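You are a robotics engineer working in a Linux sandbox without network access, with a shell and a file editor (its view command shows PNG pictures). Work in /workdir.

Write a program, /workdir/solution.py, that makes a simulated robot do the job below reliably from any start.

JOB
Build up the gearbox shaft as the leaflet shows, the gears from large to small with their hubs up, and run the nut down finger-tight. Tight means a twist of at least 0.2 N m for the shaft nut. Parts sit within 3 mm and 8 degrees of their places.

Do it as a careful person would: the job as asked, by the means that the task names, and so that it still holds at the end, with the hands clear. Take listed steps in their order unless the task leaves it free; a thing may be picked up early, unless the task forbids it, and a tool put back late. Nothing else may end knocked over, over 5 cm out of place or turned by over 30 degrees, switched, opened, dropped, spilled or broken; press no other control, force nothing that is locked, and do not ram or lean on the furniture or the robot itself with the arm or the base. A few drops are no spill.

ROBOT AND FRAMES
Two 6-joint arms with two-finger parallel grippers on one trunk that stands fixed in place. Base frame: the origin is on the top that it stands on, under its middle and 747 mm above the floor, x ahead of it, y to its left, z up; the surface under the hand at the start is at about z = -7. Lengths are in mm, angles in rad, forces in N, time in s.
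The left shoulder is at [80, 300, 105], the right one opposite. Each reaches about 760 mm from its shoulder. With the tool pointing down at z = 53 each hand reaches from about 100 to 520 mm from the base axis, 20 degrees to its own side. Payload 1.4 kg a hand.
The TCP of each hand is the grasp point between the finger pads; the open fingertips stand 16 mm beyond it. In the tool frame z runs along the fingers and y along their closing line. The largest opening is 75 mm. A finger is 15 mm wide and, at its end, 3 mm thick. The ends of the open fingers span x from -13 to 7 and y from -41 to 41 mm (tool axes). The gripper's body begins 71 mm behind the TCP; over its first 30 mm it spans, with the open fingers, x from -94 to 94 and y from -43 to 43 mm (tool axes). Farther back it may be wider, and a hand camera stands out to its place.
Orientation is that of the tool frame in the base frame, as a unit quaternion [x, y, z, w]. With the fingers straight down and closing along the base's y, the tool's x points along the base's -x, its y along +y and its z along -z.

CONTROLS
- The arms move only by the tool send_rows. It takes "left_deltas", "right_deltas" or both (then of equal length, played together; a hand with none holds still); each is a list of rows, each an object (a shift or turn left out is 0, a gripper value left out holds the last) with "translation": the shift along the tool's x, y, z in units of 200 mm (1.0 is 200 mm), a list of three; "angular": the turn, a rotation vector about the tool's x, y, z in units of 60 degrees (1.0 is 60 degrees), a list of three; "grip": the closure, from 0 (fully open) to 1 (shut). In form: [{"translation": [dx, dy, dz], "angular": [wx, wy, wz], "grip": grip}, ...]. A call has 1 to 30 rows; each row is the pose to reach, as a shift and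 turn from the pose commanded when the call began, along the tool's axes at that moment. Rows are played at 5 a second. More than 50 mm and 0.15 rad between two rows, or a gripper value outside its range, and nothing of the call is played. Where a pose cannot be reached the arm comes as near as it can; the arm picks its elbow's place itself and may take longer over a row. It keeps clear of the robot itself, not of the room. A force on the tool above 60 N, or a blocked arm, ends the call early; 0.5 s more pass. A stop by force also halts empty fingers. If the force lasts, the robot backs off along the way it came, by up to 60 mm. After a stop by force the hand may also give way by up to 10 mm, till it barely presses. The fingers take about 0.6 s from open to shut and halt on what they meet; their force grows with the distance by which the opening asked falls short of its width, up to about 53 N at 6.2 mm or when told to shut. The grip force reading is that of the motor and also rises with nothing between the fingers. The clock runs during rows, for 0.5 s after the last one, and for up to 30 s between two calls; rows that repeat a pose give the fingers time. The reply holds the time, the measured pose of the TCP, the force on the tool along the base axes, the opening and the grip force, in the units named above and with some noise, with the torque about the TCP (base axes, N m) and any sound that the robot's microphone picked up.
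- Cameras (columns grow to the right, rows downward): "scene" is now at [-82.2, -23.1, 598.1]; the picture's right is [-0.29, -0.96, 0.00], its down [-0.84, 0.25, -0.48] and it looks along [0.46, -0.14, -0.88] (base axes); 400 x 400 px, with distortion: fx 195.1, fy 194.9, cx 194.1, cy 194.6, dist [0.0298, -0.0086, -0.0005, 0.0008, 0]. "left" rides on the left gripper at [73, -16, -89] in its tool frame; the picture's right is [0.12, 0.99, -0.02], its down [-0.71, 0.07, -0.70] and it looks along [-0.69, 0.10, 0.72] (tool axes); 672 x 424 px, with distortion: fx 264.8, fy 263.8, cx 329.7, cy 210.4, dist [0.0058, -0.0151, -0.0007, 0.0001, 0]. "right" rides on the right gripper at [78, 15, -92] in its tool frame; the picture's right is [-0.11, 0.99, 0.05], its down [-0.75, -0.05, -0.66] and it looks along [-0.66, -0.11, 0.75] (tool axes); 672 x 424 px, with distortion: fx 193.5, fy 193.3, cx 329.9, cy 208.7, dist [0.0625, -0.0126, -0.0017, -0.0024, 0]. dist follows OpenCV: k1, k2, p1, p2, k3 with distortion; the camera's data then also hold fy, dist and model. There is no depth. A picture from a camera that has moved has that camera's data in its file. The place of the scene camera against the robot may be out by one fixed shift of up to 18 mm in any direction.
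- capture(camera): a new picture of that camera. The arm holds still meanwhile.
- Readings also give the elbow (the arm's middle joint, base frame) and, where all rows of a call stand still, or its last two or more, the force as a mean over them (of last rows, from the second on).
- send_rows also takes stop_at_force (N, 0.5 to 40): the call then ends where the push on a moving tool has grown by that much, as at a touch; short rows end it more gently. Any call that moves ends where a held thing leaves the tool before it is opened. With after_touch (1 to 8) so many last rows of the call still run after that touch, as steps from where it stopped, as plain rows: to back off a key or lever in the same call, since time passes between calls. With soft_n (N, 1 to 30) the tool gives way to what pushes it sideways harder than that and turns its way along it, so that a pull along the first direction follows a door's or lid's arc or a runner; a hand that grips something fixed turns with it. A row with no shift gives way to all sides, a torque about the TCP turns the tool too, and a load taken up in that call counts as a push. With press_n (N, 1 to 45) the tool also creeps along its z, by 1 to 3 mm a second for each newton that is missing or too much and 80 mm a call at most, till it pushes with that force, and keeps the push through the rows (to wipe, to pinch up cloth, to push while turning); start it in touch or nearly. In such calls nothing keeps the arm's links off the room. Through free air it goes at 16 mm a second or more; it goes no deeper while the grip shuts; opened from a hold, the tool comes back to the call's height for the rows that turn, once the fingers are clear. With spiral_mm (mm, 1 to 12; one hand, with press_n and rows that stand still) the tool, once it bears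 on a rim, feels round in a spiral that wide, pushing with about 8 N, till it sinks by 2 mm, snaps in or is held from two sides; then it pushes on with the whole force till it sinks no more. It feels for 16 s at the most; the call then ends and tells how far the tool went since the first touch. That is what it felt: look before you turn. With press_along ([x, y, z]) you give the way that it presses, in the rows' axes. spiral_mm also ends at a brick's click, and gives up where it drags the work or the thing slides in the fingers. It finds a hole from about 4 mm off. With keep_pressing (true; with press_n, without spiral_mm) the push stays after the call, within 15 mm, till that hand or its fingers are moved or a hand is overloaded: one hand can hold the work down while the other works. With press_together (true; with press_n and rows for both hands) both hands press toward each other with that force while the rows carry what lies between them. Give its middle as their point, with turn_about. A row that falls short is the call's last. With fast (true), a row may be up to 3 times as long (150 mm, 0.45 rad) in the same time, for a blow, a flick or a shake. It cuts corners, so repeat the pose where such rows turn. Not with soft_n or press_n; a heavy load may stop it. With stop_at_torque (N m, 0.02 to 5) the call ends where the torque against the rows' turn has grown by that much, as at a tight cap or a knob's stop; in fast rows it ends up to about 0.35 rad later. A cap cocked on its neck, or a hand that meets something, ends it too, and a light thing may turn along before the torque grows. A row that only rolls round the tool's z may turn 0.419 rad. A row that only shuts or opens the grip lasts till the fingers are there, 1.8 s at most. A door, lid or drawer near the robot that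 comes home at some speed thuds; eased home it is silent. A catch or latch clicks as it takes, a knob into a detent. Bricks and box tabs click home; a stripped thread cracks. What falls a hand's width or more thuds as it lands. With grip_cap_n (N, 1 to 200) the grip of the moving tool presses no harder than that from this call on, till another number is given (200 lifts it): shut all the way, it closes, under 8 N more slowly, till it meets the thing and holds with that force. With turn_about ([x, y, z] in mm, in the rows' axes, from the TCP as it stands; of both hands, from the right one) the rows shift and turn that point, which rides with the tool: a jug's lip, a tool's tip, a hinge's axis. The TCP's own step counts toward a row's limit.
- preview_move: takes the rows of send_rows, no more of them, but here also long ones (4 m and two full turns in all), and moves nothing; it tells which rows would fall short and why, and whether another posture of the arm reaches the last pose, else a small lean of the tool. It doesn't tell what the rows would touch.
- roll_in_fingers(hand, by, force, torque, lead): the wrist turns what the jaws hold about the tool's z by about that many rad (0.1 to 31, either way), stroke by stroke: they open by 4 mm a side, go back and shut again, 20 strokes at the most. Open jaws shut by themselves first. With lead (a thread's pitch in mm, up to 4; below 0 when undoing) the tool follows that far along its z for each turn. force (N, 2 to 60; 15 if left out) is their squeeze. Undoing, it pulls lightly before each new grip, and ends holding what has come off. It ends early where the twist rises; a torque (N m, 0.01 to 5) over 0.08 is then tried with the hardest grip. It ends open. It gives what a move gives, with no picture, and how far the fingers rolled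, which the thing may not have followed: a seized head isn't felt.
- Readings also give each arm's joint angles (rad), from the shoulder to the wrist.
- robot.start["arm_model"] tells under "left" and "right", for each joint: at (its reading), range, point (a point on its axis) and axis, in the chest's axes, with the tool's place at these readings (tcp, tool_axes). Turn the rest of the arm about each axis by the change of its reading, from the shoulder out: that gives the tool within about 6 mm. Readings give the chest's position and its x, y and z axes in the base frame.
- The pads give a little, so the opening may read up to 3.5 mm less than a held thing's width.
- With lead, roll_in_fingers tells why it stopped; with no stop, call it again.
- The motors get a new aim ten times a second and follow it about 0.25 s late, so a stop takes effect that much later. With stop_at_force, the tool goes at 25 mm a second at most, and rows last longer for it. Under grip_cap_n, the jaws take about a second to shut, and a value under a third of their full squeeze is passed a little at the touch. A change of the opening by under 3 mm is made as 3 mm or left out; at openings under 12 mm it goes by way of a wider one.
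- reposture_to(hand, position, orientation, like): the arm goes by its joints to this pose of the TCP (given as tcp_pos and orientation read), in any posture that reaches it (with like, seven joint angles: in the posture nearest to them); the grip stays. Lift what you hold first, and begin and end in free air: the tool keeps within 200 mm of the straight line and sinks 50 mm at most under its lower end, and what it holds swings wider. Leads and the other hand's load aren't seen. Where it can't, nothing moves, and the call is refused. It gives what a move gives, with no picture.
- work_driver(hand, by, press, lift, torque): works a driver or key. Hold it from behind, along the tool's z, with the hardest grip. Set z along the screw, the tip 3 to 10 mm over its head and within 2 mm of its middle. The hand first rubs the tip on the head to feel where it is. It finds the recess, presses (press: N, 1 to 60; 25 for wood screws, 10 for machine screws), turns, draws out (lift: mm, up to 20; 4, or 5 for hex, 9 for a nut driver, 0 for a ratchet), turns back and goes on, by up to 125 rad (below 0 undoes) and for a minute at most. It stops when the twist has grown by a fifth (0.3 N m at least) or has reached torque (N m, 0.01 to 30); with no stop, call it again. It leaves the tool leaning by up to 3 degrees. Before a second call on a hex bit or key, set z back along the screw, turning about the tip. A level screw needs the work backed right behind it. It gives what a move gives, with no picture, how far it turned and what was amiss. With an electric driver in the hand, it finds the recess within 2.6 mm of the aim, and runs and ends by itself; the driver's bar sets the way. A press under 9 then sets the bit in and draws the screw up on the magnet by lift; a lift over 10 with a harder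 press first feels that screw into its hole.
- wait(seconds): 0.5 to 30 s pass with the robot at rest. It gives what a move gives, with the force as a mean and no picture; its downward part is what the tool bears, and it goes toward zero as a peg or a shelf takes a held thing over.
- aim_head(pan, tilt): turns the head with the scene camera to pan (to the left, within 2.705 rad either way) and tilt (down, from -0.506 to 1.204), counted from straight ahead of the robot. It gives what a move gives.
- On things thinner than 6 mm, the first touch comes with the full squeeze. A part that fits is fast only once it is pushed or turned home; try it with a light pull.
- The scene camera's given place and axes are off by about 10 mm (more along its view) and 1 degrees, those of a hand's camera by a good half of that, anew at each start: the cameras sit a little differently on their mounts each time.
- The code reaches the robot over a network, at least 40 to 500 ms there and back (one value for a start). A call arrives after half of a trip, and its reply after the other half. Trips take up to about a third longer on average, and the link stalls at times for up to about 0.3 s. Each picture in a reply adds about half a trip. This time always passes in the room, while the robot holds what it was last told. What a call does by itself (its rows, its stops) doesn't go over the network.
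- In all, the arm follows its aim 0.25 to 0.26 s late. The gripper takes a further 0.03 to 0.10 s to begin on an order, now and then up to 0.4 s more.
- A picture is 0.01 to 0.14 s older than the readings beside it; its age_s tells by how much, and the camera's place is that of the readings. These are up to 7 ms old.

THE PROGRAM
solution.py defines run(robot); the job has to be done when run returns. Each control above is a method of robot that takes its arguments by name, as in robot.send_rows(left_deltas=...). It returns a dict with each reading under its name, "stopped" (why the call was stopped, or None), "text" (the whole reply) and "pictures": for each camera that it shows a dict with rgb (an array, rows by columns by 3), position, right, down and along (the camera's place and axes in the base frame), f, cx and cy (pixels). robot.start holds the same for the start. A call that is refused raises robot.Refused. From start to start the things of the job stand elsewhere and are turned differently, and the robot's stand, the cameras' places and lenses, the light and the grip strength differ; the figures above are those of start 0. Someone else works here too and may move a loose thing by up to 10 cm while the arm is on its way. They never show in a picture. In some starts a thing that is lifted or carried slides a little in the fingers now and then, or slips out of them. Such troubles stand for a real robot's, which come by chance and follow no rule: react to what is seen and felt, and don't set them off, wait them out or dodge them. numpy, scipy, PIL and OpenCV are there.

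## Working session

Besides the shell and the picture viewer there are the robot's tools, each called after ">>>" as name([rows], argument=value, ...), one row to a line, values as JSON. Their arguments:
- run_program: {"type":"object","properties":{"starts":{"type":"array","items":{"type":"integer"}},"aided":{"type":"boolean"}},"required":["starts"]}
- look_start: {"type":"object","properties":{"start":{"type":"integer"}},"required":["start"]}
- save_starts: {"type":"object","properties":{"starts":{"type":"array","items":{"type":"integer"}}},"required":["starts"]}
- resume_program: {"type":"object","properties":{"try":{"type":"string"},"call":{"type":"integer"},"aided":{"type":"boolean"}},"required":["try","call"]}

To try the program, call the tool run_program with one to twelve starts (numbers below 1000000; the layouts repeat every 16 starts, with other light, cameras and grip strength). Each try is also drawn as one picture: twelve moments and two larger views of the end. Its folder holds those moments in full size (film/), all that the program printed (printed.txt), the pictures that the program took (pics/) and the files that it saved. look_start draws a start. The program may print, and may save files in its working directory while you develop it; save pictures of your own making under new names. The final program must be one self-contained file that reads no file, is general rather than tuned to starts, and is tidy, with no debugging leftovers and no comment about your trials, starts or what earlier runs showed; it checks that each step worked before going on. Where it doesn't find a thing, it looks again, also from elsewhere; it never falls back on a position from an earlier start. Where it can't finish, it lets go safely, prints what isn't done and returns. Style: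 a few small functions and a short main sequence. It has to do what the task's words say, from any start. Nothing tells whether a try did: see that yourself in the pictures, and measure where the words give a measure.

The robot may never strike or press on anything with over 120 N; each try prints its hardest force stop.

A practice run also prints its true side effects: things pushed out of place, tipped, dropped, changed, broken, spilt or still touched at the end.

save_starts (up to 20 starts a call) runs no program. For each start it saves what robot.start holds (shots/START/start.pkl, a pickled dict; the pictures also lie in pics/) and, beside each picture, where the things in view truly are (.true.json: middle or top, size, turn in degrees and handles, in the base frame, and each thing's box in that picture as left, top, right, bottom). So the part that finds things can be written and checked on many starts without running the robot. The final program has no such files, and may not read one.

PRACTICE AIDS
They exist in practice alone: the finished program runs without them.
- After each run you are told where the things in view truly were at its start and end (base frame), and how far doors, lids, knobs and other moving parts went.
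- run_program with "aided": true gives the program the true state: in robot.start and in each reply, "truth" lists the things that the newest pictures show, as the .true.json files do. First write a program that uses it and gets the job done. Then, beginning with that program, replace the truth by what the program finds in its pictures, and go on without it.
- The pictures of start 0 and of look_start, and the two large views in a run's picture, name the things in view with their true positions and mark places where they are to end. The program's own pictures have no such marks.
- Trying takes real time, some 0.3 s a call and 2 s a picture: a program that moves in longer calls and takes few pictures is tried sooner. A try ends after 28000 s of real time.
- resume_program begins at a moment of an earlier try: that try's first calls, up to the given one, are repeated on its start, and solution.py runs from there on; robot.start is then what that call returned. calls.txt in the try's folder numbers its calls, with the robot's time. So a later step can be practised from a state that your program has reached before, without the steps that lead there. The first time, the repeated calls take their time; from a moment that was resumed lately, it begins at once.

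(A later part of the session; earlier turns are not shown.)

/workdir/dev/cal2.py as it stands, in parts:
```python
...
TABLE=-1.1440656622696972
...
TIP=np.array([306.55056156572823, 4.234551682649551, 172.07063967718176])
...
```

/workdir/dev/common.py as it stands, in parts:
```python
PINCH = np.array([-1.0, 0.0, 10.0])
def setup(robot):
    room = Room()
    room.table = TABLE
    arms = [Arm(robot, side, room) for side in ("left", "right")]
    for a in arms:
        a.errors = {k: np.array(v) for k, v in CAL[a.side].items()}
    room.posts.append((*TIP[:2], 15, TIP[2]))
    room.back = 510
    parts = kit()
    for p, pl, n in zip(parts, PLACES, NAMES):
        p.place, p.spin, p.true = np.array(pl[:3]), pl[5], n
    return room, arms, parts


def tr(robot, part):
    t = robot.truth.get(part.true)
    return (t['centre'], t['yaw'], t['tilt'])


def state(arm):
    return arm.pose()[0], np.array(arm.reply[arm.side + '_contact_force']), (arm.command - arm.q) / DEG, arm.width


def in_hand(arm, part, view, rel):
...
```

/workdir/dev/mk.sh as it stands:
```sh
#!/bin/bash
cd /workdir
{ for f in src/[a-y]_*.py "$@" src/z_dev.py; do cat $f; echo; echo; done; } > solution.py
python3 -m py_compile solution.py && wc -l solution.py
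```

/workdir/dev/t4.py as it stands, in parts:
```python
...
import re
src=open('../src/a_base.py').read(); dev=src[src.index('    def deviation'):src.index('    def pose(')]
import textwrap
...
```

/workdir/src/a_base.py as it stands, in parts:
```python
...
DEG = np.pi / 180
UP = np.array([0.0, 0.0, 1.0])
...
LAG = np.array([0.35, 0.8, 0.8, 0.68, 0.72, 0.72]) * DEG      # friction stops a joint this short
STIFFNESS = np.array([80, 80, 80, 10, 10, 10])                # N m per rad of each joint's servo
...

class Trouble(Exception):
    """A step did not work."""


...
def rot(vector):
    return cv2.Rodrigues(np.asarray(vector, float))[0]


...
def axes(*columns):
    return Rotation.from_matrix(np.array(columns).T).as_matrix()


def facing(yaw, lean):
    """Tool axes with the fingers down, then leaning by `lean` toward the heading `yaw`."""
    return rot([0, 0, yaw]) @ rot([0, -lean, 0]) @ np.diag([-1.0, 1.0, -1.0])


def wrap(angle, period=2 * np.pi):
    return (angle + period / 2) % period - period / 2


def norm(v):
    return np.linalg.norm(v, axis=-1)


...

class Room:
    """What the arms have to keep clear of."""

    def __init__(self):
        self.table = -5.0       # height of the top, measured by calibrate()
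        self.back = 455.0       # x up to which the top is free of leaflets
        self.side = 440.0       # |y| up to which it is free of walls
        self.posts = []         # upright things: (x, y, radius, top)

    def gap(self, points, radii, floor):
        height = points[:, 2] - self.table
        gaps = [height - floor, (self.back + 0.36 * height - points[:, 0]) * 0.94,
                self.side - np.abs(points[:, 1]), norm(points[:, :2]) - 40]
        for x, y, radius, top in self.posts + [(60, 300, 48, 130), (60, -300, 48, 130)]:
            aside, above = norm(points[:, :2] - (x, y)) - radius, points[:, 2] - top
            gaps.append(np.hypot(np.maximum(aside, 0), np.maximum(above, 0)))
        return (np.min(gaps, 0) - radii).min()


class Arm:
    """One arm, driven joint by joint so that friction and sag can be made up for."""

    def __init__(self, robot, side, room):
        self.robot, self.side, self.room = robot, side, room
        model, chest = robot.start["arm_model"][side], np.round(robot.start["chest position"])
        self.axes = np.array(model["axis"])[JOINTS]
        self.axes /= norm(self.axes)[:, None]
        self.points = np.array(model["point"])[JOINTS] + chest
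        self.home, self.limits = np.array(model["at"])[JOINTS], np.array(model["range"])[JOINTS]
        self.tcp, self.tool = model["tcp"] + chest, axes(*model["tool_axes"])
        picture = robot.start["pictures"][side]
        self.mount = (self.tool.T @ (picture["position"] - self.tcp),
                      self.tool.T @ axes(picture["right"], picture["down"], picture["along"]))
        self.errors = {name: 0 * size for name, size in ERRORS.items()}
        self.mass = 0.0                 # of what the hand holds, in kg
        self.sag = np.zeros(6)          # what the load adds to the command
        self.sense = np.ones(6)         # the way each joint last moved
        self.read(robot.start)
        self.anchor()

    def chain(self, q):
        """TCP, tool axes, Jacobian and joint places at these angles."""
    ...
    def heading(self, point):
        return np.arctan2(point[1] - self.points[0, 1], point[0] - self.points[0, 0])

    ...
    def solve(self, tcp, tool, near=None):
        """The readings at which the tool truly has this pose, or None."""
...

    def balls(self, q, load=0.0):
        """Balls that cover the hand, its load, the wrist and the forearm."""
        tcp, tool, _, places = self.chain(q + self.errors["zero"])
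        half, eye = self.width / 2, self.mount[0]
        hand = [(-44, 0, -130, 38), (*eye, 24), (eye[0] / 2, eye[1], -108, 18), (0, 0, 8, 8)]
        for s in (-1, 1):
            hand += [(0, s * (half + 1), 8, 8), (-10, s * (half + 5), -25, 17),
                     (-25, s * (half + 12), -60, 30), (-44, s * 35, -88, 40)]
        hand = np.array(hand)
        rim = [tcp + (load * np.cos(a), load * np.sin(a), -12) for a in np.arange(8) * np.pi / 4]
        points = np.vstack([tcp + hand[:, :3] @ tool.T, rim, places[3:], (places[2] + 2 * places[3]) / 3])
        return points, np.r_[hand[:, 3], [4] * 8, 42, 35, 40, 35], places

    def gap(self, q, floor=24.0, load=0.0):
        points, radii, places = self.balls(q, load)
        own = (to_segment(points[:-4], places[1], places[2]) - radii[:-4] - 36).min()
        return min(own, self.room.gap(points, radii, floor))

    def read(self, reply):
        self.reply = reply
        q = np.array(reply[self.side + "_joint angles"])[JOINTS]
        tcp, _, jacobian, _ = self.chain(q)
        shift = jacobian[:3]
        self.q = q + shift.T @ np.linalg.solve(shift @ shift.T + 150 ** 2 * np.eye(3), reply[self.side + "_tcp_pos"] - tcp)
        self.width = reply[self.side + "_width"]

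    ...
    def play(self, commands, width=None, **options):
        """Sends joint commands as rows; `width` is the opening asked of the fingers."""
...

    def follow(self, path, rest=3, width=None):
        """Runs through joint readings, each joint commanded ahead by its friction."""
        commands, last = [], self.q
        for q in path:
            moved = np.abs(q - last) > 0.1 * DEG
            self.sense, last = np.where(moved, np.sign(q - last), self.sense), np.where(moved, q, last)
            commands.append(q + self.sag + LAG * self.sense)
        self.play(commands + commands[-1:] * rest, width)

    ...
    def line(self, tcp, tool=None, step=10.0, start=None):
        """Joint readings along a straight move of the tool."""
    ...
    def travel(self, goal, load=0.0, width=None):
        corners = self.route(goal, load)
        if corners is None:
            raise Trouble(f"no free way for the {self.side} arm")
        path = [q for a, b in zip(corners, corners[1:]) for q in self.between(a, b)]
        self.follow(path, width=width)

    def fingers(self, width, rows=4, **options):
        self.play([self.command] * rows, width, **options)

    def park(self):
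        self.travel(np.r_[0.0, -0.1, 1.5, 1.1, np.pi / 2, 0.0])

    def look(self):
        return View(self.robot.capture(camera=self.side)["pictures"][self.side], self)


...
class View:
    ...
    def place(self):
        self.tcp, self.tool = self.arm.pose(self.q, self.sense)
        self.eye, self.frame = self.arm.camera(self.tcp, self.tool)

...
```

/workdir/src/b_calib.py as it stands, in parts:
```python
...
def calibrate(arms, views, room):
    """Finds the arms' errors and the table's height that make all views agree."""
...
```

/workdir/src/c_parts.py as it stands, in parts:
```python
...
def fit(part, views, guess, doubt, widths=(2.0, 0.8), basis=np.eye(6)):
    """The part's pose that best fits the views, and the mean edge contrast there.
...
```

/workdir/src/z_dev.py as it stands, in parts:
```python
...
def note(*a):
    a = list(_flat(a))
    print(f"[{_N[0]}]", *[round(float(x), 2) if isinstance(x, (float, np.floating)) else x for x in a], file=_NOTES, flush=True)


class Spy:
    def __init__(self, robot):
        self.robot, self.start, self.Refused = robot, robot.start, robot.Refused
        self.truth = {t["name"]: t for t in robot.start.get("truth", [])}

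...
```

View /workdir/dev/o.png

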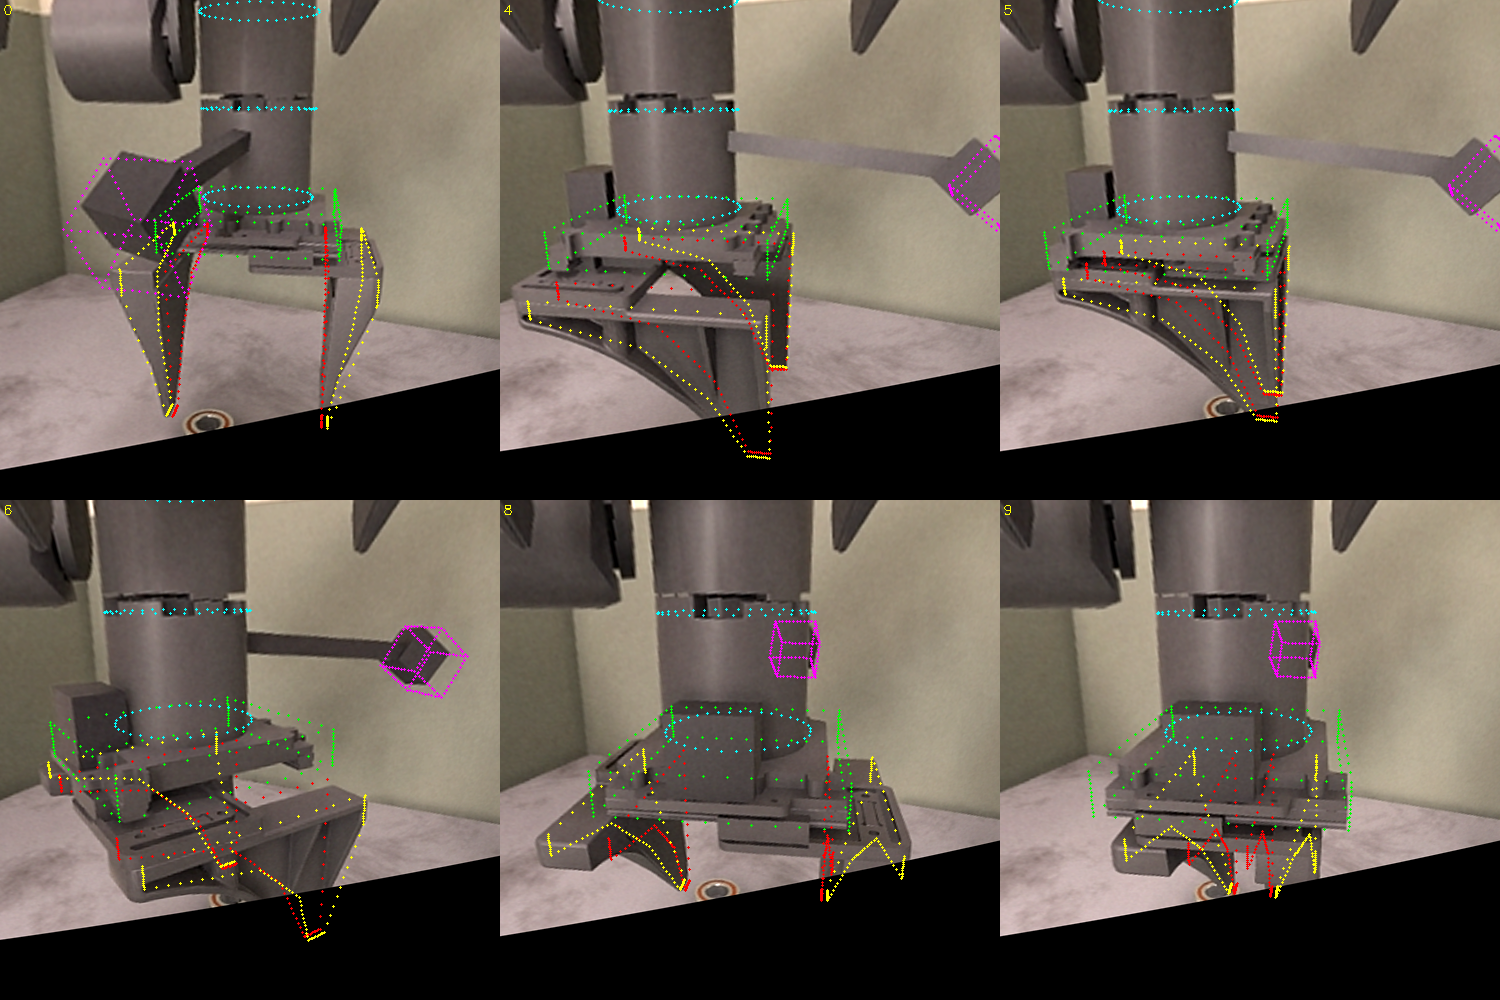

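```bash
cd /workdir && python3 - <<'EOF'
s=open('src/a_base.py').read()
a=s.index('class Room:'); b=s.index('class Arm:')
s=s[:a]+'''class Room:
    """What the arms have to keep clear of."""

    def __init__(self):
        self.table = -5.0       # height of the top, measured by calibrate()
        self.back = 455.0       # x up to which the top is free of leaflets
        self.side = 440.0       # |y| up to which it is free of walls
        self.posts = {"mast": (0, 0, 40, 700), "mast foot": (0, 0, 62, 50),       # x, y, radius and top
                      "left foot": (60, 300, 48, 130), "right foot": (60, -300, 48, 130)}

    def gap(self, points, radii, floor):
        height = points[:, 2] - self.table
        posts = np.array(list(self.posts.values()))[:, None]
        aside, above = norm(points[:, :2] - posts[..., :2]) - posts[..., 2], points[:, 2] - posts[..., 3]
        gaps = [height - floor, (self.back + 0.36 * height - points[:, 0]) * 0.94, self.side - np.abs(points[:, 1]),
                *np.hypot(np.maximum(aside, 0), np.maximum(above, 0)) + np.minimum(np.maximum(aside, above), 0)]
        return (np.min(gaps, 0) - radii).min()


'''+s[b:]
a=s.index('    def balls('); b=s.index('    def gap(self, q')
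s=s[:a]+'''    def balls(self, q, load, width):
        """Balls that cover the hand, its load, the wrist and the forearm."""
        tcp, tool = self.pose(q)
        places = self.chain(q + self.errors["zero"])[3]
        finger = FINGER + (0, width / 2, 0, 0)
        camera = np.r_[self.mount[0] - 11 * self.mount[1][:, 2], 20]
        hand = np.vstack([finger, finger * (1, -1, 1, 1), BODY, np.linspace((0, 0, -114, 9), camera, 5)])
        rim = [tcp + (load * np.cos(a), load * np.sin(a), -20 * (load > 0)) for a in np.arange(12) * np.pi / 6]
        points = np.vstack([tcp + hand[:, :3] @ tool.T, rim, places[3:], (places[2] + 2 * places[3]) / 3])
        return points, np.r_[hand[:, 3], [4] * 12, 42, 35, 40, 35], places

'''+s[b:]
s=s.replace('''    def gap(self, q, floor=24.0, load=0.0):
        points, radii, places = self.balls(q, load)''','''    def gap(self, q, floor=24.0, load=0.0, width=None):
        points, radii, places = self.balls(q, load, width or self.width)''')
s=s.replace('''

class Trouble''','''
FINGER = np.array([(0, 1, 11, 5), (-2, 3, 0, 8), (-6, 6, -15, 12), (-4, 10, -35, 12), (-22, 10, -35, 13),
                   *[(x, 11, -57, 14) for x in range(-84, 0, 20)]])       # balls in the tool's frame
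BODY = np.array([*[(x, y, -78, 17) for x in (-8, -32, -56, -82) for y in (-28, 0, 28)],
                 *[(-44, 0, z, 32) for z in (-105, -135, -165)], (-82, 0, -98, 18)])


class Trouble''',1).replace('''}

FINGER''','''}
FINGER''')
s=s.replace('''def follow(self, path, rest=3, width=None):''','''def follow(self, path, rest=3, width=None, **options):''').replace("self.play(commands + commands[-1:] * rest, width)","self.play(commands + commands[-1:] * rest, width, **options)")
open('src/a_base.py','w').write(s)
s=open('dev/common.py').read()
s=s.replace("room.posts.append((*TIP[:2], 15, TIP[2]))","room.posts['shaft'] = (*TIP[:2], 10, TIP[2]); room.posts['stack'] = (*TIP[:2], 43, 70)")
open('dev/common.py','w').write(s)
EOF
cat >> dev/common.py <<'EOF'
def learn(arm):
    arm.sag = arm.command - arm.q - LAG * arm.sense


def wiggle(path, r0, r1=None, period=7):
    n = len(path)
    r = np.linspace(r0, r0 if r1 is None else r1, n)
    a = np.arange(n) * 2 * np.pi / period
    out = np.array(path)
    out[:, 3] += r * np.cos(a) / 195
    out[:, 4] += r * np.sin(a) / 195
    return [*out, path[-1]]


def plan(arm, part, lean, pinch, width):
    best = None
    for d in np.arange(-110, 111, 10) * DEG:
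        yaw = arm.heading(pinch) + d
        if part.hexagon:
            yaw -= wrap(yaw + np.pi / 2 - part.spin, 60 * DEG)
        tool = facing(yaw, lean)
        qs = [arm.solve(pinch + UP * h - tool @ PINCH, tool) for h in (0, 45)]
        if any(q is None for q in qs):
            continue
        g = min(arm.gap(q, -30, 0, width) for q in qs)
        s = min(g, 20) - 4 * abs(yaw - arm.heading(pinch))
        if best is None or s > best[0]:
            best = (s, g, tool, d / DEG)
    note('plan', best[1], best[3])
    return best[2]


def pick(robot, arm, part, lean):
    width = min(75, 2 * part.hub + 18)
    dz = UP * max(part.height - 5.5, 5.5)
    for _ in range(3):
        top = part.place + dz
        tool = plan(arm, part, lean, top, width)
        arm.travel(arm.solve(top + UP * 45 - tool @ PINCH, tool), width=width)
        v = arm.look()
        t = np.array(tr(robot, part)[0])
        if norm(t[:2] - top[:2]) > 25:
            note('moved', t)
            part.place[:2] = t[:2] + [7, -4]
        else:
            break
    pose, c = fit(part, [v], np.r_[part.place, 0, 0, part.spin], [4, 4, 0, 0, 0, 0.1 * part.hexagon], (4, 2, 0.8))
    note(part.name, 'hover', v.k, pose[:3] - part.place, c)
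    part.place = pose[:3]
    goal = part.place + dz - tool @ PINCH
    arm.follow(arm.line(goal + UP * 14, tool, 5))
    learn(arm)
    arm.follow(arm.line(goal - UP * (3 if part.height < 5 else 0), tool, 3))
    note('down', arm.pose()[0] - goal, state(arm), arm.look().k)
    arm.fingers(0, 4)
    note('shut', state(arm), tr(robot, part))
    tcp, T = arm.pose()
    rel = (T.T @ (part.place - tcp) * [1, 0, 1], T.T @ rot([0, 0, part.spin]))
    arm.follow(arm.line(tcp + UP * 60, tool, 10))
    v = arm.look()
    rel2, pose, c = in_hand(arm, part, v, rel)
    note('lifted', v.k, state(arm), tr(robot, part), rel[0], rel2[0], pose[3:] / DEG, c)
    return rel2


def bring(robot, arm, part, lean, rel):
    tool = facing(arm.heading(TIP), lean)
    arm.travel(arm.solve(TIP + UP * 28 - tool @ rel[0], facing(arm.heading(TIP), lean + 5 * DEG)), load=part.radius)
    for h in (16, 6):
        goal = TIP + UP * h - tool @ rel[0]
        arm.follow(arm.line(goal, tool, 2))
        learn(arm)
        note('h', h, arm.pose()[0] - goal, arm.sag / DEG, tr(robot, part))
    note('look', arm.look().k)
    return tool


def off(arm, rel):
    tcp, T = arm.pose()
    return tcp + T @ rel[0] - TIP
EOF
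cat > dev/e7.py <<'EOF'
def run(robot):
    room, (L, R), parts = setup(robot)
    for a in (L, R):
        a.park()
    R.fingers(10)
    for lean in (-15, 0, 15, 30):
        T = facing(0, lean * DEG); p = np.array([310, -330, 30.])
        R.travel(R.solve(p + UP * 20, T)); R.follow(R.line(p, T, 4)); learn(R)
        R.follow(R.line(p - UP * 22, T, 3))
        note('touch', lean, R.pose()[0][2] - TABLE, np.arcsin(-R.pose()[1][2, 0]) / DEG)
    R.follow(R.line(p + UP * 30, T, 8))
    for part, arm in zip(parts, (R, L, R, L, L, R, R, R, R, L)):
        lean = 22 * DEG
        arm.sag *= 0
        rel = pick(robot, arm, part, lean)
        tool = bring(robot, arm, part, lean, rel)
        if part.hexagon:
            note('REL', rel[0].tolist(), rel[1].tolist(), arm.sag.tolist())
            break
        seat = TABLE + 27.6 + sum(p.height for p in parts[:parts.index(part)]) - TIP[2]
        for h in (-8, -16, -27, -50, -72):
            h = max(h, seat + 3)
            goal = TIP + UP * h - tool @ rel[0]
            arm.follow(arm.line(goal, tool, 2 if h > -30 else 4))
            note('h', h, off(arm, rel), tr(robot, part))
            for k in range(4):
                if off(arm, rel)[2] - h < 4.5:
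                    break
                path = [arm.solve(TIP + UP * h - T @ rel[0], T, arm.q) for T in
                        [rot(UP * a) @ tool for a in np.sin(np.arange(22) * 2 * np.pi / 21) * 15 * DEG * (k > 0) * part.splined]]
                arm.follow(wiggle(path, 1, 2.5 + k))
                note(' wiggle', k, off(arm, rel), tr(robot, part), arm.look().k)
            if h == seat + 3:
                break
        arm.fingers(2 * part.hub + 12, 6)
        arm.sag *= 0
        arm.follow(arm.line(TIP + UP * 35, tool, 8))
        note('out', arm.look().k, tr(robot, part))
        arm.park()
EOF
dev/mk.sh dev/cal2.py dev/common.py dev/e7.py
```

```text
851 solution.py
```

>>> run_program(starts=[2], aided=true)

```text
start 2: the program ran to its end; ended at 642 s after 275 calls; force stops 0; side effects: gs nut is still touched; picture: runs/014_start2/film.png
truly, at the start (base frame, mm): large ball bearing middle [117.0, -35.0, 5.0], turned -84.0 degrees; large gear middle [432.0, 218.0, 8.0], turned -47.0 degrees; medium splined gear middle [219.0, -21.0, 8.0], turned -143.0 degrees; brass selector sleeve middle [361.0, 57.0, 6.0], turned -5.0 degrees; medium plain gear middle [276.0, 192.0, 8.0], turned -69.0 degrees; small gear middle [408.0, -137.0, 8.0], turned 125.0 degrees; black spacer middle [214.0, -206.0, 5.0], turned 64.0 degrees; small ball bearing middle [371.0, -285.0, 4.0], turned 76.0 degrees; shaft washer middle [275.0, -96.0, 18.0], turned -90.0 degrees; shaft nut middle [223.0, 59.0, 3.0], turned 158.0 degrees; toothed steel plate middle [410.0, 423.0, 18.0], turned -74.0 degrees; toothed steel plate middle [293.0, 422.0, 18.0], turned -90.0 degrees; clutch spring middle [408.0, 530.0, 24.0], turned -83.0 degrees; knurled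 spring nut middle [307.0, 533.0, 19.0], turned -104.0 degrees; clutch spring middle [362.0, 560.0, 24.0], turned -93.0 degrees; brass thrust button middle [459.0, 572.0, 12.0], turned -90.0 degrees
truly, at the end (base frame, mm): large gear middle [299.0, 9.0, 49.0], turned -89.0 degrees; medium splined gear middle [299.0, 8.0, 68.0], turned -89.0 degrees; medium plain gear middle [300.0, 8.0, 102.0], turned -84.0 degrees; small gear middle [299.0, 8.0, 121.0], turned 152.0 degrees; black spacer middle [300.0, 8.0, 137.0], turned 115.0 degrees; small ball bearing middle [300.0, 8.0, 149.0], turned 117.0 degrees; shaft washer middle [300.0, 8.0, 157.0], turned -82.0 degrees; shaft nut middle [300.0, 8.0, 187.0], turned 160.0 degrees; gear stack leaflet middle [632.0, 23.0, 125.0], turned -89.0 degrees
```

```bash
cd /workdir && cat runs/014_start2/notes.txt | tr -s ' ' | sed 's/\.0\([], ]\)/\1/g' | grep -v 'shut\|look' | cut -c1-200
```

```text
[8] touch -15 16.36 -15.07
[11] touch 0 14.96 -0.12
[14] touch 15 16.05 14.58
[17] touch 30 16.1 29.69
[18] plan 25.33 80.0
[21] large bearing hover 0 [ 0.35 -0.3 0. ] 0.46
[24] down [-0.6 -0.55 0.75] ( [126.78 -38.27 16.12] [ 1. -0.6 5.8] [ 0.19 0.98 1.06 -1.29 -0.79 -0.71] 62.1 ) 1
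[27] lifted 2 ( [126.31 -38.72 71.2 ] [ 0.2 -1.1 -3.9] [-0.18 -0.97 -1.43 0.82 -0.79 0.76] 43.5 ) ( [116, -36, 60] -84 1 ) [ 2.58 0. 17.42] [ 2.03 -0.02 17.18] [-0.63 0.3 -0.03] 0.53
[29] h 16 [-0.74 -0.85 -3.92] [-0.06 0.1 -0.63 -0.01 -0.04 -0.19] ( [299, 8, 190] 170 1 )
[30] h 6 [ 1.22 1.06 -2.51] [-0.07 -0.75 0.04 -0.37 -0.15 -0.01] ( [301, 10, 181] 170 1 )
[32] h -8 [ 0.3 -0.61 -10.77] ( [300, 9, 166] 170 1 )
[33] h -16 [ 0.07 -0.13 -17.8 ] ( [300, 9, 160] 170 0 )
[34] h -27 [ -0.37 -0.28 -28.99] ( [300, 9, 148] 170 1 )
[35] h -50 [ -0.41 -0.77 -53. ] ( [299, 8, 124] 170 1 )
[36] h -72 [ -0.62 -0.28 -75.13] ( [299, 9, 102] 170 0 )
[39] out 4 ( [299, 9, 33] 170 0 )
[40] plan 30.34 0.0
[42] large gear hover 5 [0.33 0.34 0. ] 0.55
[45] down [ 0.59 -1.13 2.85] ( [438.78 210.6 23.7 ] [0.4 2. 3.7] [ 0.36 1.3 1.18 -1.01 0.77 0.64] 49.9 ) 6
[48] lifted 7 ( [428.49 211.08 65.65] [-0.9 1.4 -7. ] [ 0.23 -2.17 -2. -0.15 0.64 -0.61] 31.4 ) ( [421, 217, 49] -47 4 ) [ 6.35 0. 24.29] [ 4.69 0.18 25.15] [ 1.02 3.79 -0.3 ] 0.48
[50] h 16 [ -4.79 0.67 -12.59] [-0.03 -0.75 -1.11 -0.65 -0.04 0.11] ( [294, 10, 184] -84 3 )
[51] h 6 [ 0.62 -0.47 -3.34] [ 0.1 -1.81 -0.28 -1.47 0.2 0.01] ( [299, 9, 183] -84 2 )
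[53] h -8 [ 0.29 1.42 -8.56] ( [299, 10, 172] -83 0 )
[54] h -16 [ -0.41 0.6 -14.44] ( [299, 9, 166] -84 1 )
[55] h -27 [ -0.26 -0.52 -22.81] ( [299, 8, 158] -84 1 )
[56] h -50 [ -0.1 -0.73 -48.72] ( [299, 8, 132] -84 1 )
[57] h -72 [ 0.09 -0.02 -73.17] ( [299, 9, 108] -84 0 )
[60] out 9 ( [299, 9, 49] -89 0 )
[61] plan 17.44 -40.0
[63] medium splined gear hover 10 [0.37 0. 0. ] 0.44
[66] down [0.35 0.86 3.12] ( [220.97 -24.46 24.02] [ 0.3 -0.1 4.5] [ 0.19 1.26 1.07 -1.13 0.58 0.56] 50.6 ) 11
[69] lifted 12 ( [218.54 -29.22 73.9 ] [-0.8 0.2 -5.3] [-0.24 -1.59 -1.88 0.32 -0.6 -0.67] 31.4 ) ( [216, -26, 56] -143 3 ) [ 7.11 -0. 24.63] [ 6.02 0.2 24.21] [-2.41 2.49 0.2 ] 0.41
[71] h 16 [-1.62 -3.97 -7.62] [-0.2 0.06 -1.51 -0.2 0.09 -0.1 ] ( [299, 5, 188] -112 2 )
[72] h 6 [ 0.89 -0.09 -1.85] [-0.09 -0.94 -0.4 -1.18 0.14 0.04] ( [302, 9, 184] -111 2 )
[74] h -8 [ 0.89 0.45 -12.83] ( [302, 10, 167] -111 2 )
[75] h -16 [ 0.8 0.88 -15.53] ( [301, 11, 164] -112 1 )
[76] h -27 [ 0.99 1.14 -15.84] ( [301, 11, 164] -112 1 )
[78] wiggle 0 [ 0.77 1.35 -15.96] ( [301, 11, 164] -112 1 ) 14
[80] wiggle 1 [ -0.86 2.24 -15.95] ( [300, 12, 164] -112 1 ) 15
[82] wiggle 2 [ -1.22 -0.74 -18.23] ( [299, 9, 162] -112 0 ) 16
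[84] wiggle 3 [ -1.24 -0.69 -18.24] ( [299, 9, 162] -112 0 ) 17
[85] h -50 [ -1.06 -0.68 -19.33] ( [299, 8, 162] -111 3 )
[87] wiggle 0 [ -0.91 -0.75 -19.54] ( [299, 8, 162] -111 3 ) 18
[89] wiggle 1 [ -0.72 -0.88 -19.43] ( [299, 8, 162] -111 3 ) 19
[91] wiggle 2 [ -0.79 -0.85 -19.4 ] ( [299, 8, 162] -111 3 ) 20
[93] wiggle 3 [ -0.7 -0.82 -19.32] ( [299, 8, 162] -111 3 ) 21
[94] h -72 [ -0.54 -0.39 -20.26] ( [299, 8, 162] -111 5 )
[96] wiggle 0 [ -0.88 -0.31 -21.02] ( [299, 8, 162] -111 5 ) 22
[98] wiggle 1 [ -1.32 -0.39 -65.42] ( [299, 9, 115] -92 0 ) 23
[100] wiggle 2 [ -1.12 -1.36 -70.51] ( [300, 9, 109] -88 1 ) 24
[103] out 25 ( [299, 9, 68] -89 0 )
[104] plan 9.14 -100.0
[107] brass sleeve hover 26 [0.75 0.49 0. ] 0.48
[110] down [0.15 0.1 1.21] ( [372.92 55.45 18.82] [0.6 0.5 1.9] [ 0.3 1.57 0.46 -0.28 -0.93 -0.92] 59.2 ) 27
[113] lifted 28 ( [370.13 56.57 67.08] [-0.7 -0.7 -3.5] [-0.17 -1.72 -1.29 0.78 -0.9 -0.7 ] 40.6 ) ( [358, 59, 55] -5 2 ) [ 2.75 -0. 19.23] [ 2.88 -0.16 19.09] [ 1.05 1.32 -0.17] 0.57
[115] h 16 [-1.31 1.93 -5.76] [-0.03 0.07 -0.78 -0.09 -0.11 0.19] ( [298, 10, 189] 83 1 )
[116] h 6 [ 0.86 -1.81 -0.99] [-0.03 -0.77 0.19 -0.63 0.01 0.05] ( [301, 6, 184] 83 0 )
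[118] h -8 [ 0.36 -0.72 -9.62] ( [300, 7, 169] 83 0 )
[119] h -16 [ -0.36 0.13 -17.38] ( [300, 8, 161] 83 0 )
[120] h -27 [ -0.89 0.36 -20.53] ( [299, 9, 158] 83 1 )
[122] wiggle 0 [ -1.1 0.3 -20.6] ( [299, 9, 158] 83 1 ) 30
[124] wiggle 1 [ -0.51 -0.15 -27.27] ( [299, 9, 151] 89 1 ) 31
[125] h -50 [ -0.25 -0.37 -51.84] ( [300, 8, 127] 89 1 )
[126] h -72 [ -0.23 -0.18 -72.56] ( [299, 8, 106] 89 1 )
[129] out 32 ( [299, 8, 85] 90 0 )
[130] plan 36.87 0.0
[132] medium plain gear hover 33 [0.25 0.16 0. ] 0.5
[135] down [ 2.84 -2.46 2.77] ( [284.63 187.92 23.72] [0.5 1.5 4.5] [ 0.53 0.68 1.51 -0.59 1.11 1.09] 49.6 ) 34
[138] lifted 35 ( [278.45 189.63 77.2 ] [-0.7 -0.3 -4.5] [-0.22 -1.05 -1.69 0.27 -0.6 0.75] 31.4 ) ( [274, 192, 61] -69 3 ) [ 9.59 0. 23.19] [ 5.9 -0.06 23.64] [ 2. 3.75 -0.06] 0.45
[140] h 16 [-5.63 1.66 -6.45] [ 0.02 -0.14 -1.16 -0.39 -0.08 0.12] ( [295, 9, 189] -93 3 )
[141] h 6 [ 1.3 -0.74 0.08] [ 0.13 -0.78 -0.22 -0.95 0.03 0.17] ( [302, 6, 186] -93 2 )
[143] h -8 [ 1.24 -0.43 -11.11] ( [302, 6, 169] -93 2 )
[144] h -16 [ 0.22 0.01 -17.12] ( [301, 7, 163] -93 2 )
[145] h -27 [ 0.21 -0.4 -17.06] ( [301, 7, 163] -93 0 )
[147] wiggle 0 [ 0.04 -0.63 -17.07] ( [301, 7, 163] -93 0 ) 37
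[149] wiggle 1 [ -0.03 -0.61 -17.37] ( [301, 7, 163] -93 0 ) 38
[151] wiggle 2 [ -0.02 -0.6 -17.25] ( [301, 7, 163] -93 0 ) 39
[153] wiggle 3 [ 0.29 -0.38 -17.33] ( [301, 7, 163] -93 0 ) 40
[154] h -50 [ 0.06 -0.64 -17.57] ( [301, 7, 163] -93 3 )
[156] wiggle 0 [ 0.05 -0.68 -17.55] ( [301, 7, 163] -93 3 ) 41
[158] wiggle 1 [ 0.19 -0.61 -17.64] ( [301, 7, 163] -93 3 ) 42
[160] wiggle 2 [ 0.18 -0.59 -17.61] ( [301, 7, 163] -93 3 ) 43
[162] wiggle 3 [ 0.24 -0.6 -17.63] ( [301, 7, 163] -93 3 ) 44
[163] h -72 [ 0.4 -1.13 -20.75] ( [301, 8, 164] -93 5 )
[165] wiggle 0 [ 0.26 -1.48 -21.12] ( [301, 7, 164] -93 5 ) 45
[167] wiggle 1 [ 0.32 -1.45 -21.39] ( [301, 7, 164] -93 5 ) 46
[169] wiggle 2 [ 0.58 -1.31 -21.36] ( [301, 7, 164] -93 4 ) 47
[171] wiggle 3 [ 0.6 -1.38 -21.29] ( [301, 7, 164] -93 4 ) 48
[174] out 49 ( [299, 9, 102] -86 0 )
[175] plan 37.18 0.0
[177] small gear hover 50 [-0.08 0.43 0. ] 0.45
[180] down [2.3 1.32 2.17] ( [ 409.15 -143.27 23.43] [ 0.4 -1.2 4.4] [ 0.39 1.32 1.14 -0.74 -0.6 -0.64] 50.6 ) 51
[183] lifted 52 ( [ 405.66 -143.72 70.17] [-0.1 -1.3 -3.8] [ 0.31 -1.76 -1.59 0.47 0.66 0.77] 31.4 ) ( [405, -136, 53] 125 3 ) [ 8.73 -0. 23.16] [ 6.9 0.06 23.42] [-2.02 3.55 0.2 ] 0.45
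[185] h 16 [-2.08 0.64 -6.25] [-0.2 0.12 -0.84 -0.13 -0.06 -0.04] ( [299, 11, 190] 152 2 )
[186] h 6 [-0.16 1.84 -1.55] [-0.01 -0.96 0.44 -1.03 0.1 0. ] ( [300, 13, 184] 152 2 )
[188] h -8 [ -0.01 -0.32 -12.02] ( [301, 11, 167] 152 1 )
[189] h -16 [ -1.15 -1.5 -18.73] ( [300, 9, 161] 151 2 )
[190] h -27 [ -1.69 -1.76 -32.2 ] ( [300, 9, 147] 151 2 )
[191] h -50 [ -1.83 -1.59 -54.07] ( [299, 9, 125] 151 2 )
[192] h -58.21 [ -1.53 -1.58 -58.48] ( [300, 9, 121] 151 1 )
[195] out 54 ( [300, 9, 121] 151 0 )
[196] plan 31.04 -30.0
[198] black spacer hover 55 [0.31 0.37 0. ] 0.43
[201] down [-1.13 -0.49 0.75] ( [ 211.26 -208.27 15.86] [-0.5 -1.9 6.1] [ 0.64 0.52 1.25 -1.72 1.18 0.8 ] 44.2 ) 56
[204] lifted 57 ( [ 210.93 -207.53 72.32] [ 1. -0.7 -3.6] [ 0.6 -0.64 -1.53 0.84 1.18 0.94] 26.2 ) ( [213, -205, 61] 64 0 ) [ 1.88 -0. 17.73] [ 1.45 -0.12 18.14] [-0.03 1.6 0.14] 0.49
[206] h 16 [-1.78 -0.33 -0.26] [ 0.17 0.36 -0.62 -0.01 -0.11 -0.16] ( [298, 8, 194] 115 1 )
[207] h 6 [-0.96 1.14 2.02] [-0.08 0.06 0.3 -0.64 -0.15 0.02] ( [298, 10, 186] 115 0 )
[209] h -8 [ 1.56 0.56 -15.38] ( [301, 9, 163] 115 1 )
[210] h -16 [ 1.08 -0.03 -23.17] ( [300, 9, 155] 115 1 )
[211] h -27 [ 0.35 0.4 -34.16] ( [300, 9, 144] 115 1 )
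[212] h -39.41 [ 0.27 0.71 -41.24] ( [300, 9, 137] 115 0 )
[215] out 59 ( [299, 9, 137] 116 0 )
[216] plan 29.01 0.0
[218] small bearing hover 60 [-0.12 0.32 0. ] 0.49
[221] down [-1.19 -0.02 2.28] ( [ 365.78 -290. 15.37] [-1. -0.4 6.2] [ 0.4 1.31 1.17 -1.67 -0.73 -0.85] 57.3 ) 61
[224] lifted 62 ( [ 363.17 -289.66 69.13] [ 1.1 -1.1 -2.9] [ 0.41 -1.1 -1.37 0.62 0.67 0.88] 38.7 ) ( [368, -284, 57] 76 1 ) [ 1.32 -0. 17.45] [ 1.13 0.19 17.84] [0.13 1.72 0.23] 0.44
[226] h 16 [-3.25 0.88 -3.16] [-0.03 0.2 -0.59 -0.06 -0.1 -0.07] ( [296, 9, 190] 125 0 )
[227] h 6 [-0.08 1.15 0.32] [-0.08 -0.5 0.52 -0.84 0.06 -0.06] ( [300, 10, 183] 125 0 )
[229] h -8 [ 1.87 -0.2 -12.68] ( [302, 9, 164] 125 1 )
[230] h -16 [ 1.84 -0.5 -17.48] ( [302, 9, 159] 125 0 )
[231] h -26.31 [ 1.61 0.12 -17.66] ( [302, 9, 159] 125 1 )
[233] wiggle 0 [ 1.4 0.48 -17.81] ( [302, 9, 159] 125 1 ) 64
[235] wiggle 1 [ 1.37 0.3 -18.19] ( [302, 9, 159] 125 1 ) 65
[237] wiggle 2 [ 1.67 0.24 -18.09] ( [302, 9, 159] 125 1 ) 66
[239] wiggle 3 [ 1.86 0.36 -17.92] ( [302, 9, 159] 125 1 ) 67
[242] out 68 ( [299, 9, 149] 117 0 )
[243] plan 22.21 0.0
[245] washer hover 69 [0.05 0.46 0. ] 0.52
[248] down [ 0.34 1.28 -3.2 ] ( [ 276.47 -101.48 27.56] [-1.4 -0.1 3.2] [-0.37 0.64 1.24 -1.12 -0.86 -0.73] 44.5 ) 70
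[251] lifted 71 ( [ 277. -102.52 82.3 ] [-0.3 0.1 -2.8] [-0.08 -1.17 -1.1 0.74 -0.46 0.62] 25.3 ) ( [275, -97, 73] -90 1 ) [ 0.79 -0. 11.35] [-0.27 -0.16 12.2 ] [-0.7 1.28 -0.43] 0.44
[253] h 16 [ 1.37 0.37 -1.43] [-0. 0.23 -0.29 0.22 -0.01 -0.1 ] ( [300, 8, 189] -82 0 )
[254] h 6 [-0.28 0.01 -1.53] [-0.01 -0.48 0.47 -0.57 0.1 0.09] ( [299, 8, 178] -81 1 )
[256] h -8 [ 0.01 0.22 -10.2 ] ( [299, 8, 163] -81 0 )
[257] h -15.21 [ 0.26 0.56 -10.43] ( [299, 9, 163] -81 1 )
[259] wiggle 0 [ 0.29 0.7 -10.89] ( [299, 9, 163] -82 1 ) 73
[262] out 74 ( [299, 9, 157] -82 0 )
[263] plan 8.57 10.0
[265] nut hover 75 [ 1.55 -0.93 0. ] 0.46
[268] down [ 0.95 -1.56 7.96] ( [230.97 57.66 20.5 ] [-4.5 2.3 9.5] [-0.78 1.89 1.28 -1.67 -1.23 -0.82] 35.2 ) 76
[271] lifted 77 ( [234.93 64.24 77.7 ] [-1.5 -0.6 -3.2] [-0.19 -0.62 -1.73 0.87 -0.64 -0.68] 17 ) ( [228, 67, 61] 159 2 ) [ 6.36 -0. 21.56] [ 7.37 0.27 21.91] [ 3.65 4.38 -22.08] 0.49
[273] h 16 [ 2.86 3.14 -0.18] [-0. 0.22 -0.7 0.23 -0.13 0.01] ( [302, 12, 194] 160 1 )
[274] h 6 [ 1.07 -1.05 2.88] [ 0.08 -0. 0.23 -0.13 0. 0.05] ( [300, 8, 187] 160 1 )
[275] REL [7.366764450885374, 0.2659344833185959, 21.911461081785095] [[-0.770114460333115, 0.44072882021798204, -0.46117439761450374], [0.48791427337407406, 0.8726798519706502, 0.019223366051077984],
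[275] cpu 9.93 views 79
```

```bash
cd /workdir && sed -n '260,266p' runs/014_start2/calls.txt | cut -c1-100; cat >> dev/common.py <<'EOF'
def rosette(path, r0, r1=None, phase=0.0):
    n = len(path)
    r = np.linspace(r0, r0 if r1 is None else r1, n) * np.sin(np.arange(n) * np.pi / 3)
    a = phase + np.arange(n) * 0.21
    out = np.array(path)
    out[:, 3] += r * np.cos(a) / 195
    out[:, 4] += r * np.sin(a) / 195
    return [*out, path[-1]]


def full_stack(room, parts):
    z = TABLE + 27.6
    for p in parts[:-1]:
        room.posts[p.name] = (*TIP[:2], p.radius + 3, z + p.bodies[-1, 2]); z += p.height


def torque(arm):
    J = arm.chain(arm.q)[2].copy(); J[:3] /= 1000
    return np.linalg.solve(J.T, (arm.command - arm.q - arm.sag) * STIFFNESS)[5], arm.reply[arm.side + '_ft_torque'][2], (arm.command - arm.q)[5] / DEG
EOF
cat > dev/e8.py <<'EOF'
def run(robot):
    room, (L, R), parts = setup(robot)
    full_stack(room, parts)
    part, arm, lean = parts[-1], L, 18 * DEG
    rel = pick(robot, arm, part, lean)
    tool = bring(robot, arm, part, lean, rel)
    for h in (2, -2, -6):
        goal = TIP + UP * h - tool @ rel[0]
        arm.follow(rosette(arm.line(goal, tool, 0.3), 2))
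        note('h', h, off(arm, rel), tr(robot, part), arm.look().k)
    note('REL', rel[0].tolist(), arm.sag.tolist())

    def turn(a, b, h, width):
        path = [arm.solve(TIP + UP * h - T @ rel[0], T, arm.q) for T in [rot(UP * x * DEG) @ tool for x in np.linspace(a, b, int(abs(a - b) / 6) + 1)]]
        arm.follow(path, width=width)
    turn(0, 30, -6, 0)
    note('back', off(arm, rel), tr(robot, part), torque(arm))
    for k in range(8):
        h = off(arm, rel)[2] if k == 0 else h
        turn(30, -30, h - 3, 0)
        h = off(arm, rel)[2]
        note('fwd', off(arm, rel), tr(robot, part), torque(arm), arm.width)
        arm.fingers(34, 3)
        turn(-30, 30, h, 34)
        note('open', off(arm, rel), tr(robot, part), arm.look().k)
        arm.fingers(0, 3)
EOF
dev/mk.sh dev/cal2.py dev/common.py dev/e8.py
```

```text
260 611.3 s send_rows
261 613.6 s send_rows
262 613.7 s capture
263 617.9 s send_rows
264 622.5 s send_rows
265 622.6 s capture
266 625.4 s send_rows
857 solution.py
```

>>> resume_program(try="014_start2", call=263, aided=true)

```text
start 2: the program ran to its end; ended at 618 s after 0 calls; force stops 0; side effects: none; picture: runs/015_start2/film.png
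truly, at the start (base frame, mm): large ball bearing middle [117.0, -35.0, 5.0], turned -84.0 degrees; large gear middle [432.0, 218.0, 8.0], turned -47.0 degrees; medium splined gear middle [219.0, -21.0, 8.0], turned -143.0 degrees; brass selector sleeve middle [361.0, 57.0, 6.0], turned -5.0 degrees; medium plain gear middle [276.0, 192.0, 8.0], turned -69.0 degrees; small gear middle [408.0, -137.0, 8.0], turned 125.0 degrees; black spacer middle [214.0, -206.0, 5.0], turned 64.0 degrees; small ball bearing middle [371.0, -285.0, 4.0], turned 76.0 degrees; shaft washer middle [275.0, -96.0, 18.0], turned -90.0 degrees; shaft nut middle [223.0, 59.0, 3.0], turned 158.0 degrees; toothed steel plate middle [410.0, 423.0, 18.0], turned -74.0 degrees; toothed steel plate middle [293.0, 422.0, 18.0], turned -90.0 degrees; clutch spring middle [408.0, 530.0, 24.0], turned -83.0 degrees; knurled spring nut middle [307.0, 533.0, 19.0], turned -104.0 degrees; clutch spring middle [362.0, 560.0, 24.0], turned -93.0 degrees; brass thrust button middle [459.0, 572.0, 12.0], turned -90.0 degrees
truly, at the end (base frame, mm): large gear middle [299.0, 9.0, 49.0], turned -89.0 degrees; medium splined gear middle [299.0, 9.0, 68.0], turned -88.0 degrees; brass selector sleeve middle [300.0, 9.0, 85.0], turned 89.0 degrees; medium plain gear middle [299.0, 9.0, 102.0], turned -86.0 degrees; small gear middle [300.0, 9.0, 121.0], turned 153.0 degrees; small ball bearing middle [299.0, 9.0, 149.0], turned 117.0 degrees; shaft washer middle [299.0, 9.0, 157.0], turned -82.0 degrees; shaft nut middle [223.0, 59.0, 3.0], turned 158.0 degrees; toothed steel plate middle [410.0, 423.0, 18.0], turned -74.0 degrees; toothed steel plate middle [293.0, 422.0, 18.0], turned -90.0 degrees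; clutch spring middle [408.0, 530.0, 24.0], turned -83.0 degrees; knurled spring nut middle [307.0, 533.0, 19.0], turned -104.0 degrees; clutch spring middle [362.0, 560.0, 24.0], turned -93.0 degrees; brass thrust button middle [459.0, 572.0, 12.0], turned -90.0 degrees; clutch spring middle [393.0, 593.0, 24.0], turned -91.0 degrees; knurled spring nut middle [243.0, 556.0, 19.0], turned -123.0 degrees
CRASH 
  File "solution.py", line 100, in __init__
    picture = robot.start["pictures"][side]
              ~~~~~~~~~~~~~~~~~~~~~~~^^^^^^
KeyError: 'left'
```

```bash
cd /workdir && python3 - <<'EOF'
s=open('src/a_base.py').read()
old=s[s.index('        picture = robot.start["pictures"][side]'):s.index('        self.errors = {name: 0')]
s=s.replace(old,'')
s=s.replace('''        self.read(robot.start)
''','''        self.read(robot.start)
        picture, (tcp, tool) = robot.start["pictures"][side], self.chain(self.q)[:2]
        self.mount = (tool.T @ (picture["position"] - tcp), tool.T @ axes(picture["right"], picture["down"], picture["along"]))
''')
open('src/a_base.py','w').write(s)
s=open('src/z_dev.py').read()
s=s.replace('''        self.truth = {t''','''        if "left" not in self.start["pictures"] or "right" not in self.start["pictures"]:
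            self.start = dict(self.start, pictures={c: robot.capture(camera=c)["pictures"][c] for c in ("left", "right", "scene")})
            import os
            note("resumed", os.path.exists("/workdir/runs"), os.getcwd())
        self.truth = {t''')
open('src/z_dev.py','w').write(s)
EOF
dev/mk.sh dev/cal2.py dev/common.py dev/e8.py
```

```text
860 solution.py
```

>>> resume_program(try="014_start2", call=263, aided=true)

```text
start 2: the program ran to its end; ended at 741 s after 64 calls; force stops 0; side effects: gs nut is still touched; picture: runs/016_start2/film.png
truly, at the start (base frame, mm): large ball bearing middle [117.0, -35.0, 5.0], turned -84.0 degrees; large gear middle [432.0, 218.0, 8.0], turned -47.0 degrees; medium splined gear middle [219.0, -21.0, 8.0], turned -143.0 degrees; brass selector sleeve middle [361.0, 57.0, 6.0], turned -5.0 degrees; medium plain gear middle [276.0, 192.0, 8.0], turned -69.0 degrees; small gear middle [408.0, -137.0, 8.0], turned 125.0 degrees; black spacer middle [214.0, -206.0, 5.0], turned 64.0 degrees; small ball bearing middle [371.0, -285.0, 4.0], turned 76.0 degrees; shaft washer middle [275.0, -96.0, 18.0], turned -90.0 degrees; shaft nut middle [223.0, 59.0, 3.0], turned 158.0 degrees; toothed steel plate middle [410.0, 423.0, 18.0], turned -74.0 degrees; toothed steel plate middle [293.0, 422.0, 18.0], turned -90.0 degrees; clutch spring middle [408.0, 530.0, 24.0], turned -83.0 degrees; knurled spring nut middle [307.0, 533.0, 19.0], turned -104.0 degrees; clutch spring middle [362.0, 560.0, 24.0], turned -93.0 degrees; brass thrust button middle [459.0, 572.0, 12.0], turned -90.0 degrees
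truly, at the end (base frame, mm): large gear middle [299.0, 9.0, 49.0], turned -89.0 degrees; medium splined gear middle [299.0, 9.0, 68.0], turned -88.0 degrees; medium plain gear middle [299.0, 9.0, 102.0], turned -86.0 degrees; small gear middle [300.0, 9.0, 121.0], turned 153.0 degrees; black spacer middle [300.0, 9.0, 137.0], turned 115.0 degrees; small ball bearing middle [299.0, 9.0, 149.0], turned 117.0 degrees; shaft washer middle [299.0, 9.0, 157.0], turned -82.0 degrees; shaft nut middle [299.0, 9.0, 174.0], turned 132.0 degrees; gear stack leaflet middle [632.0, 23.0, 125.0], turned -89.0 degrees
```

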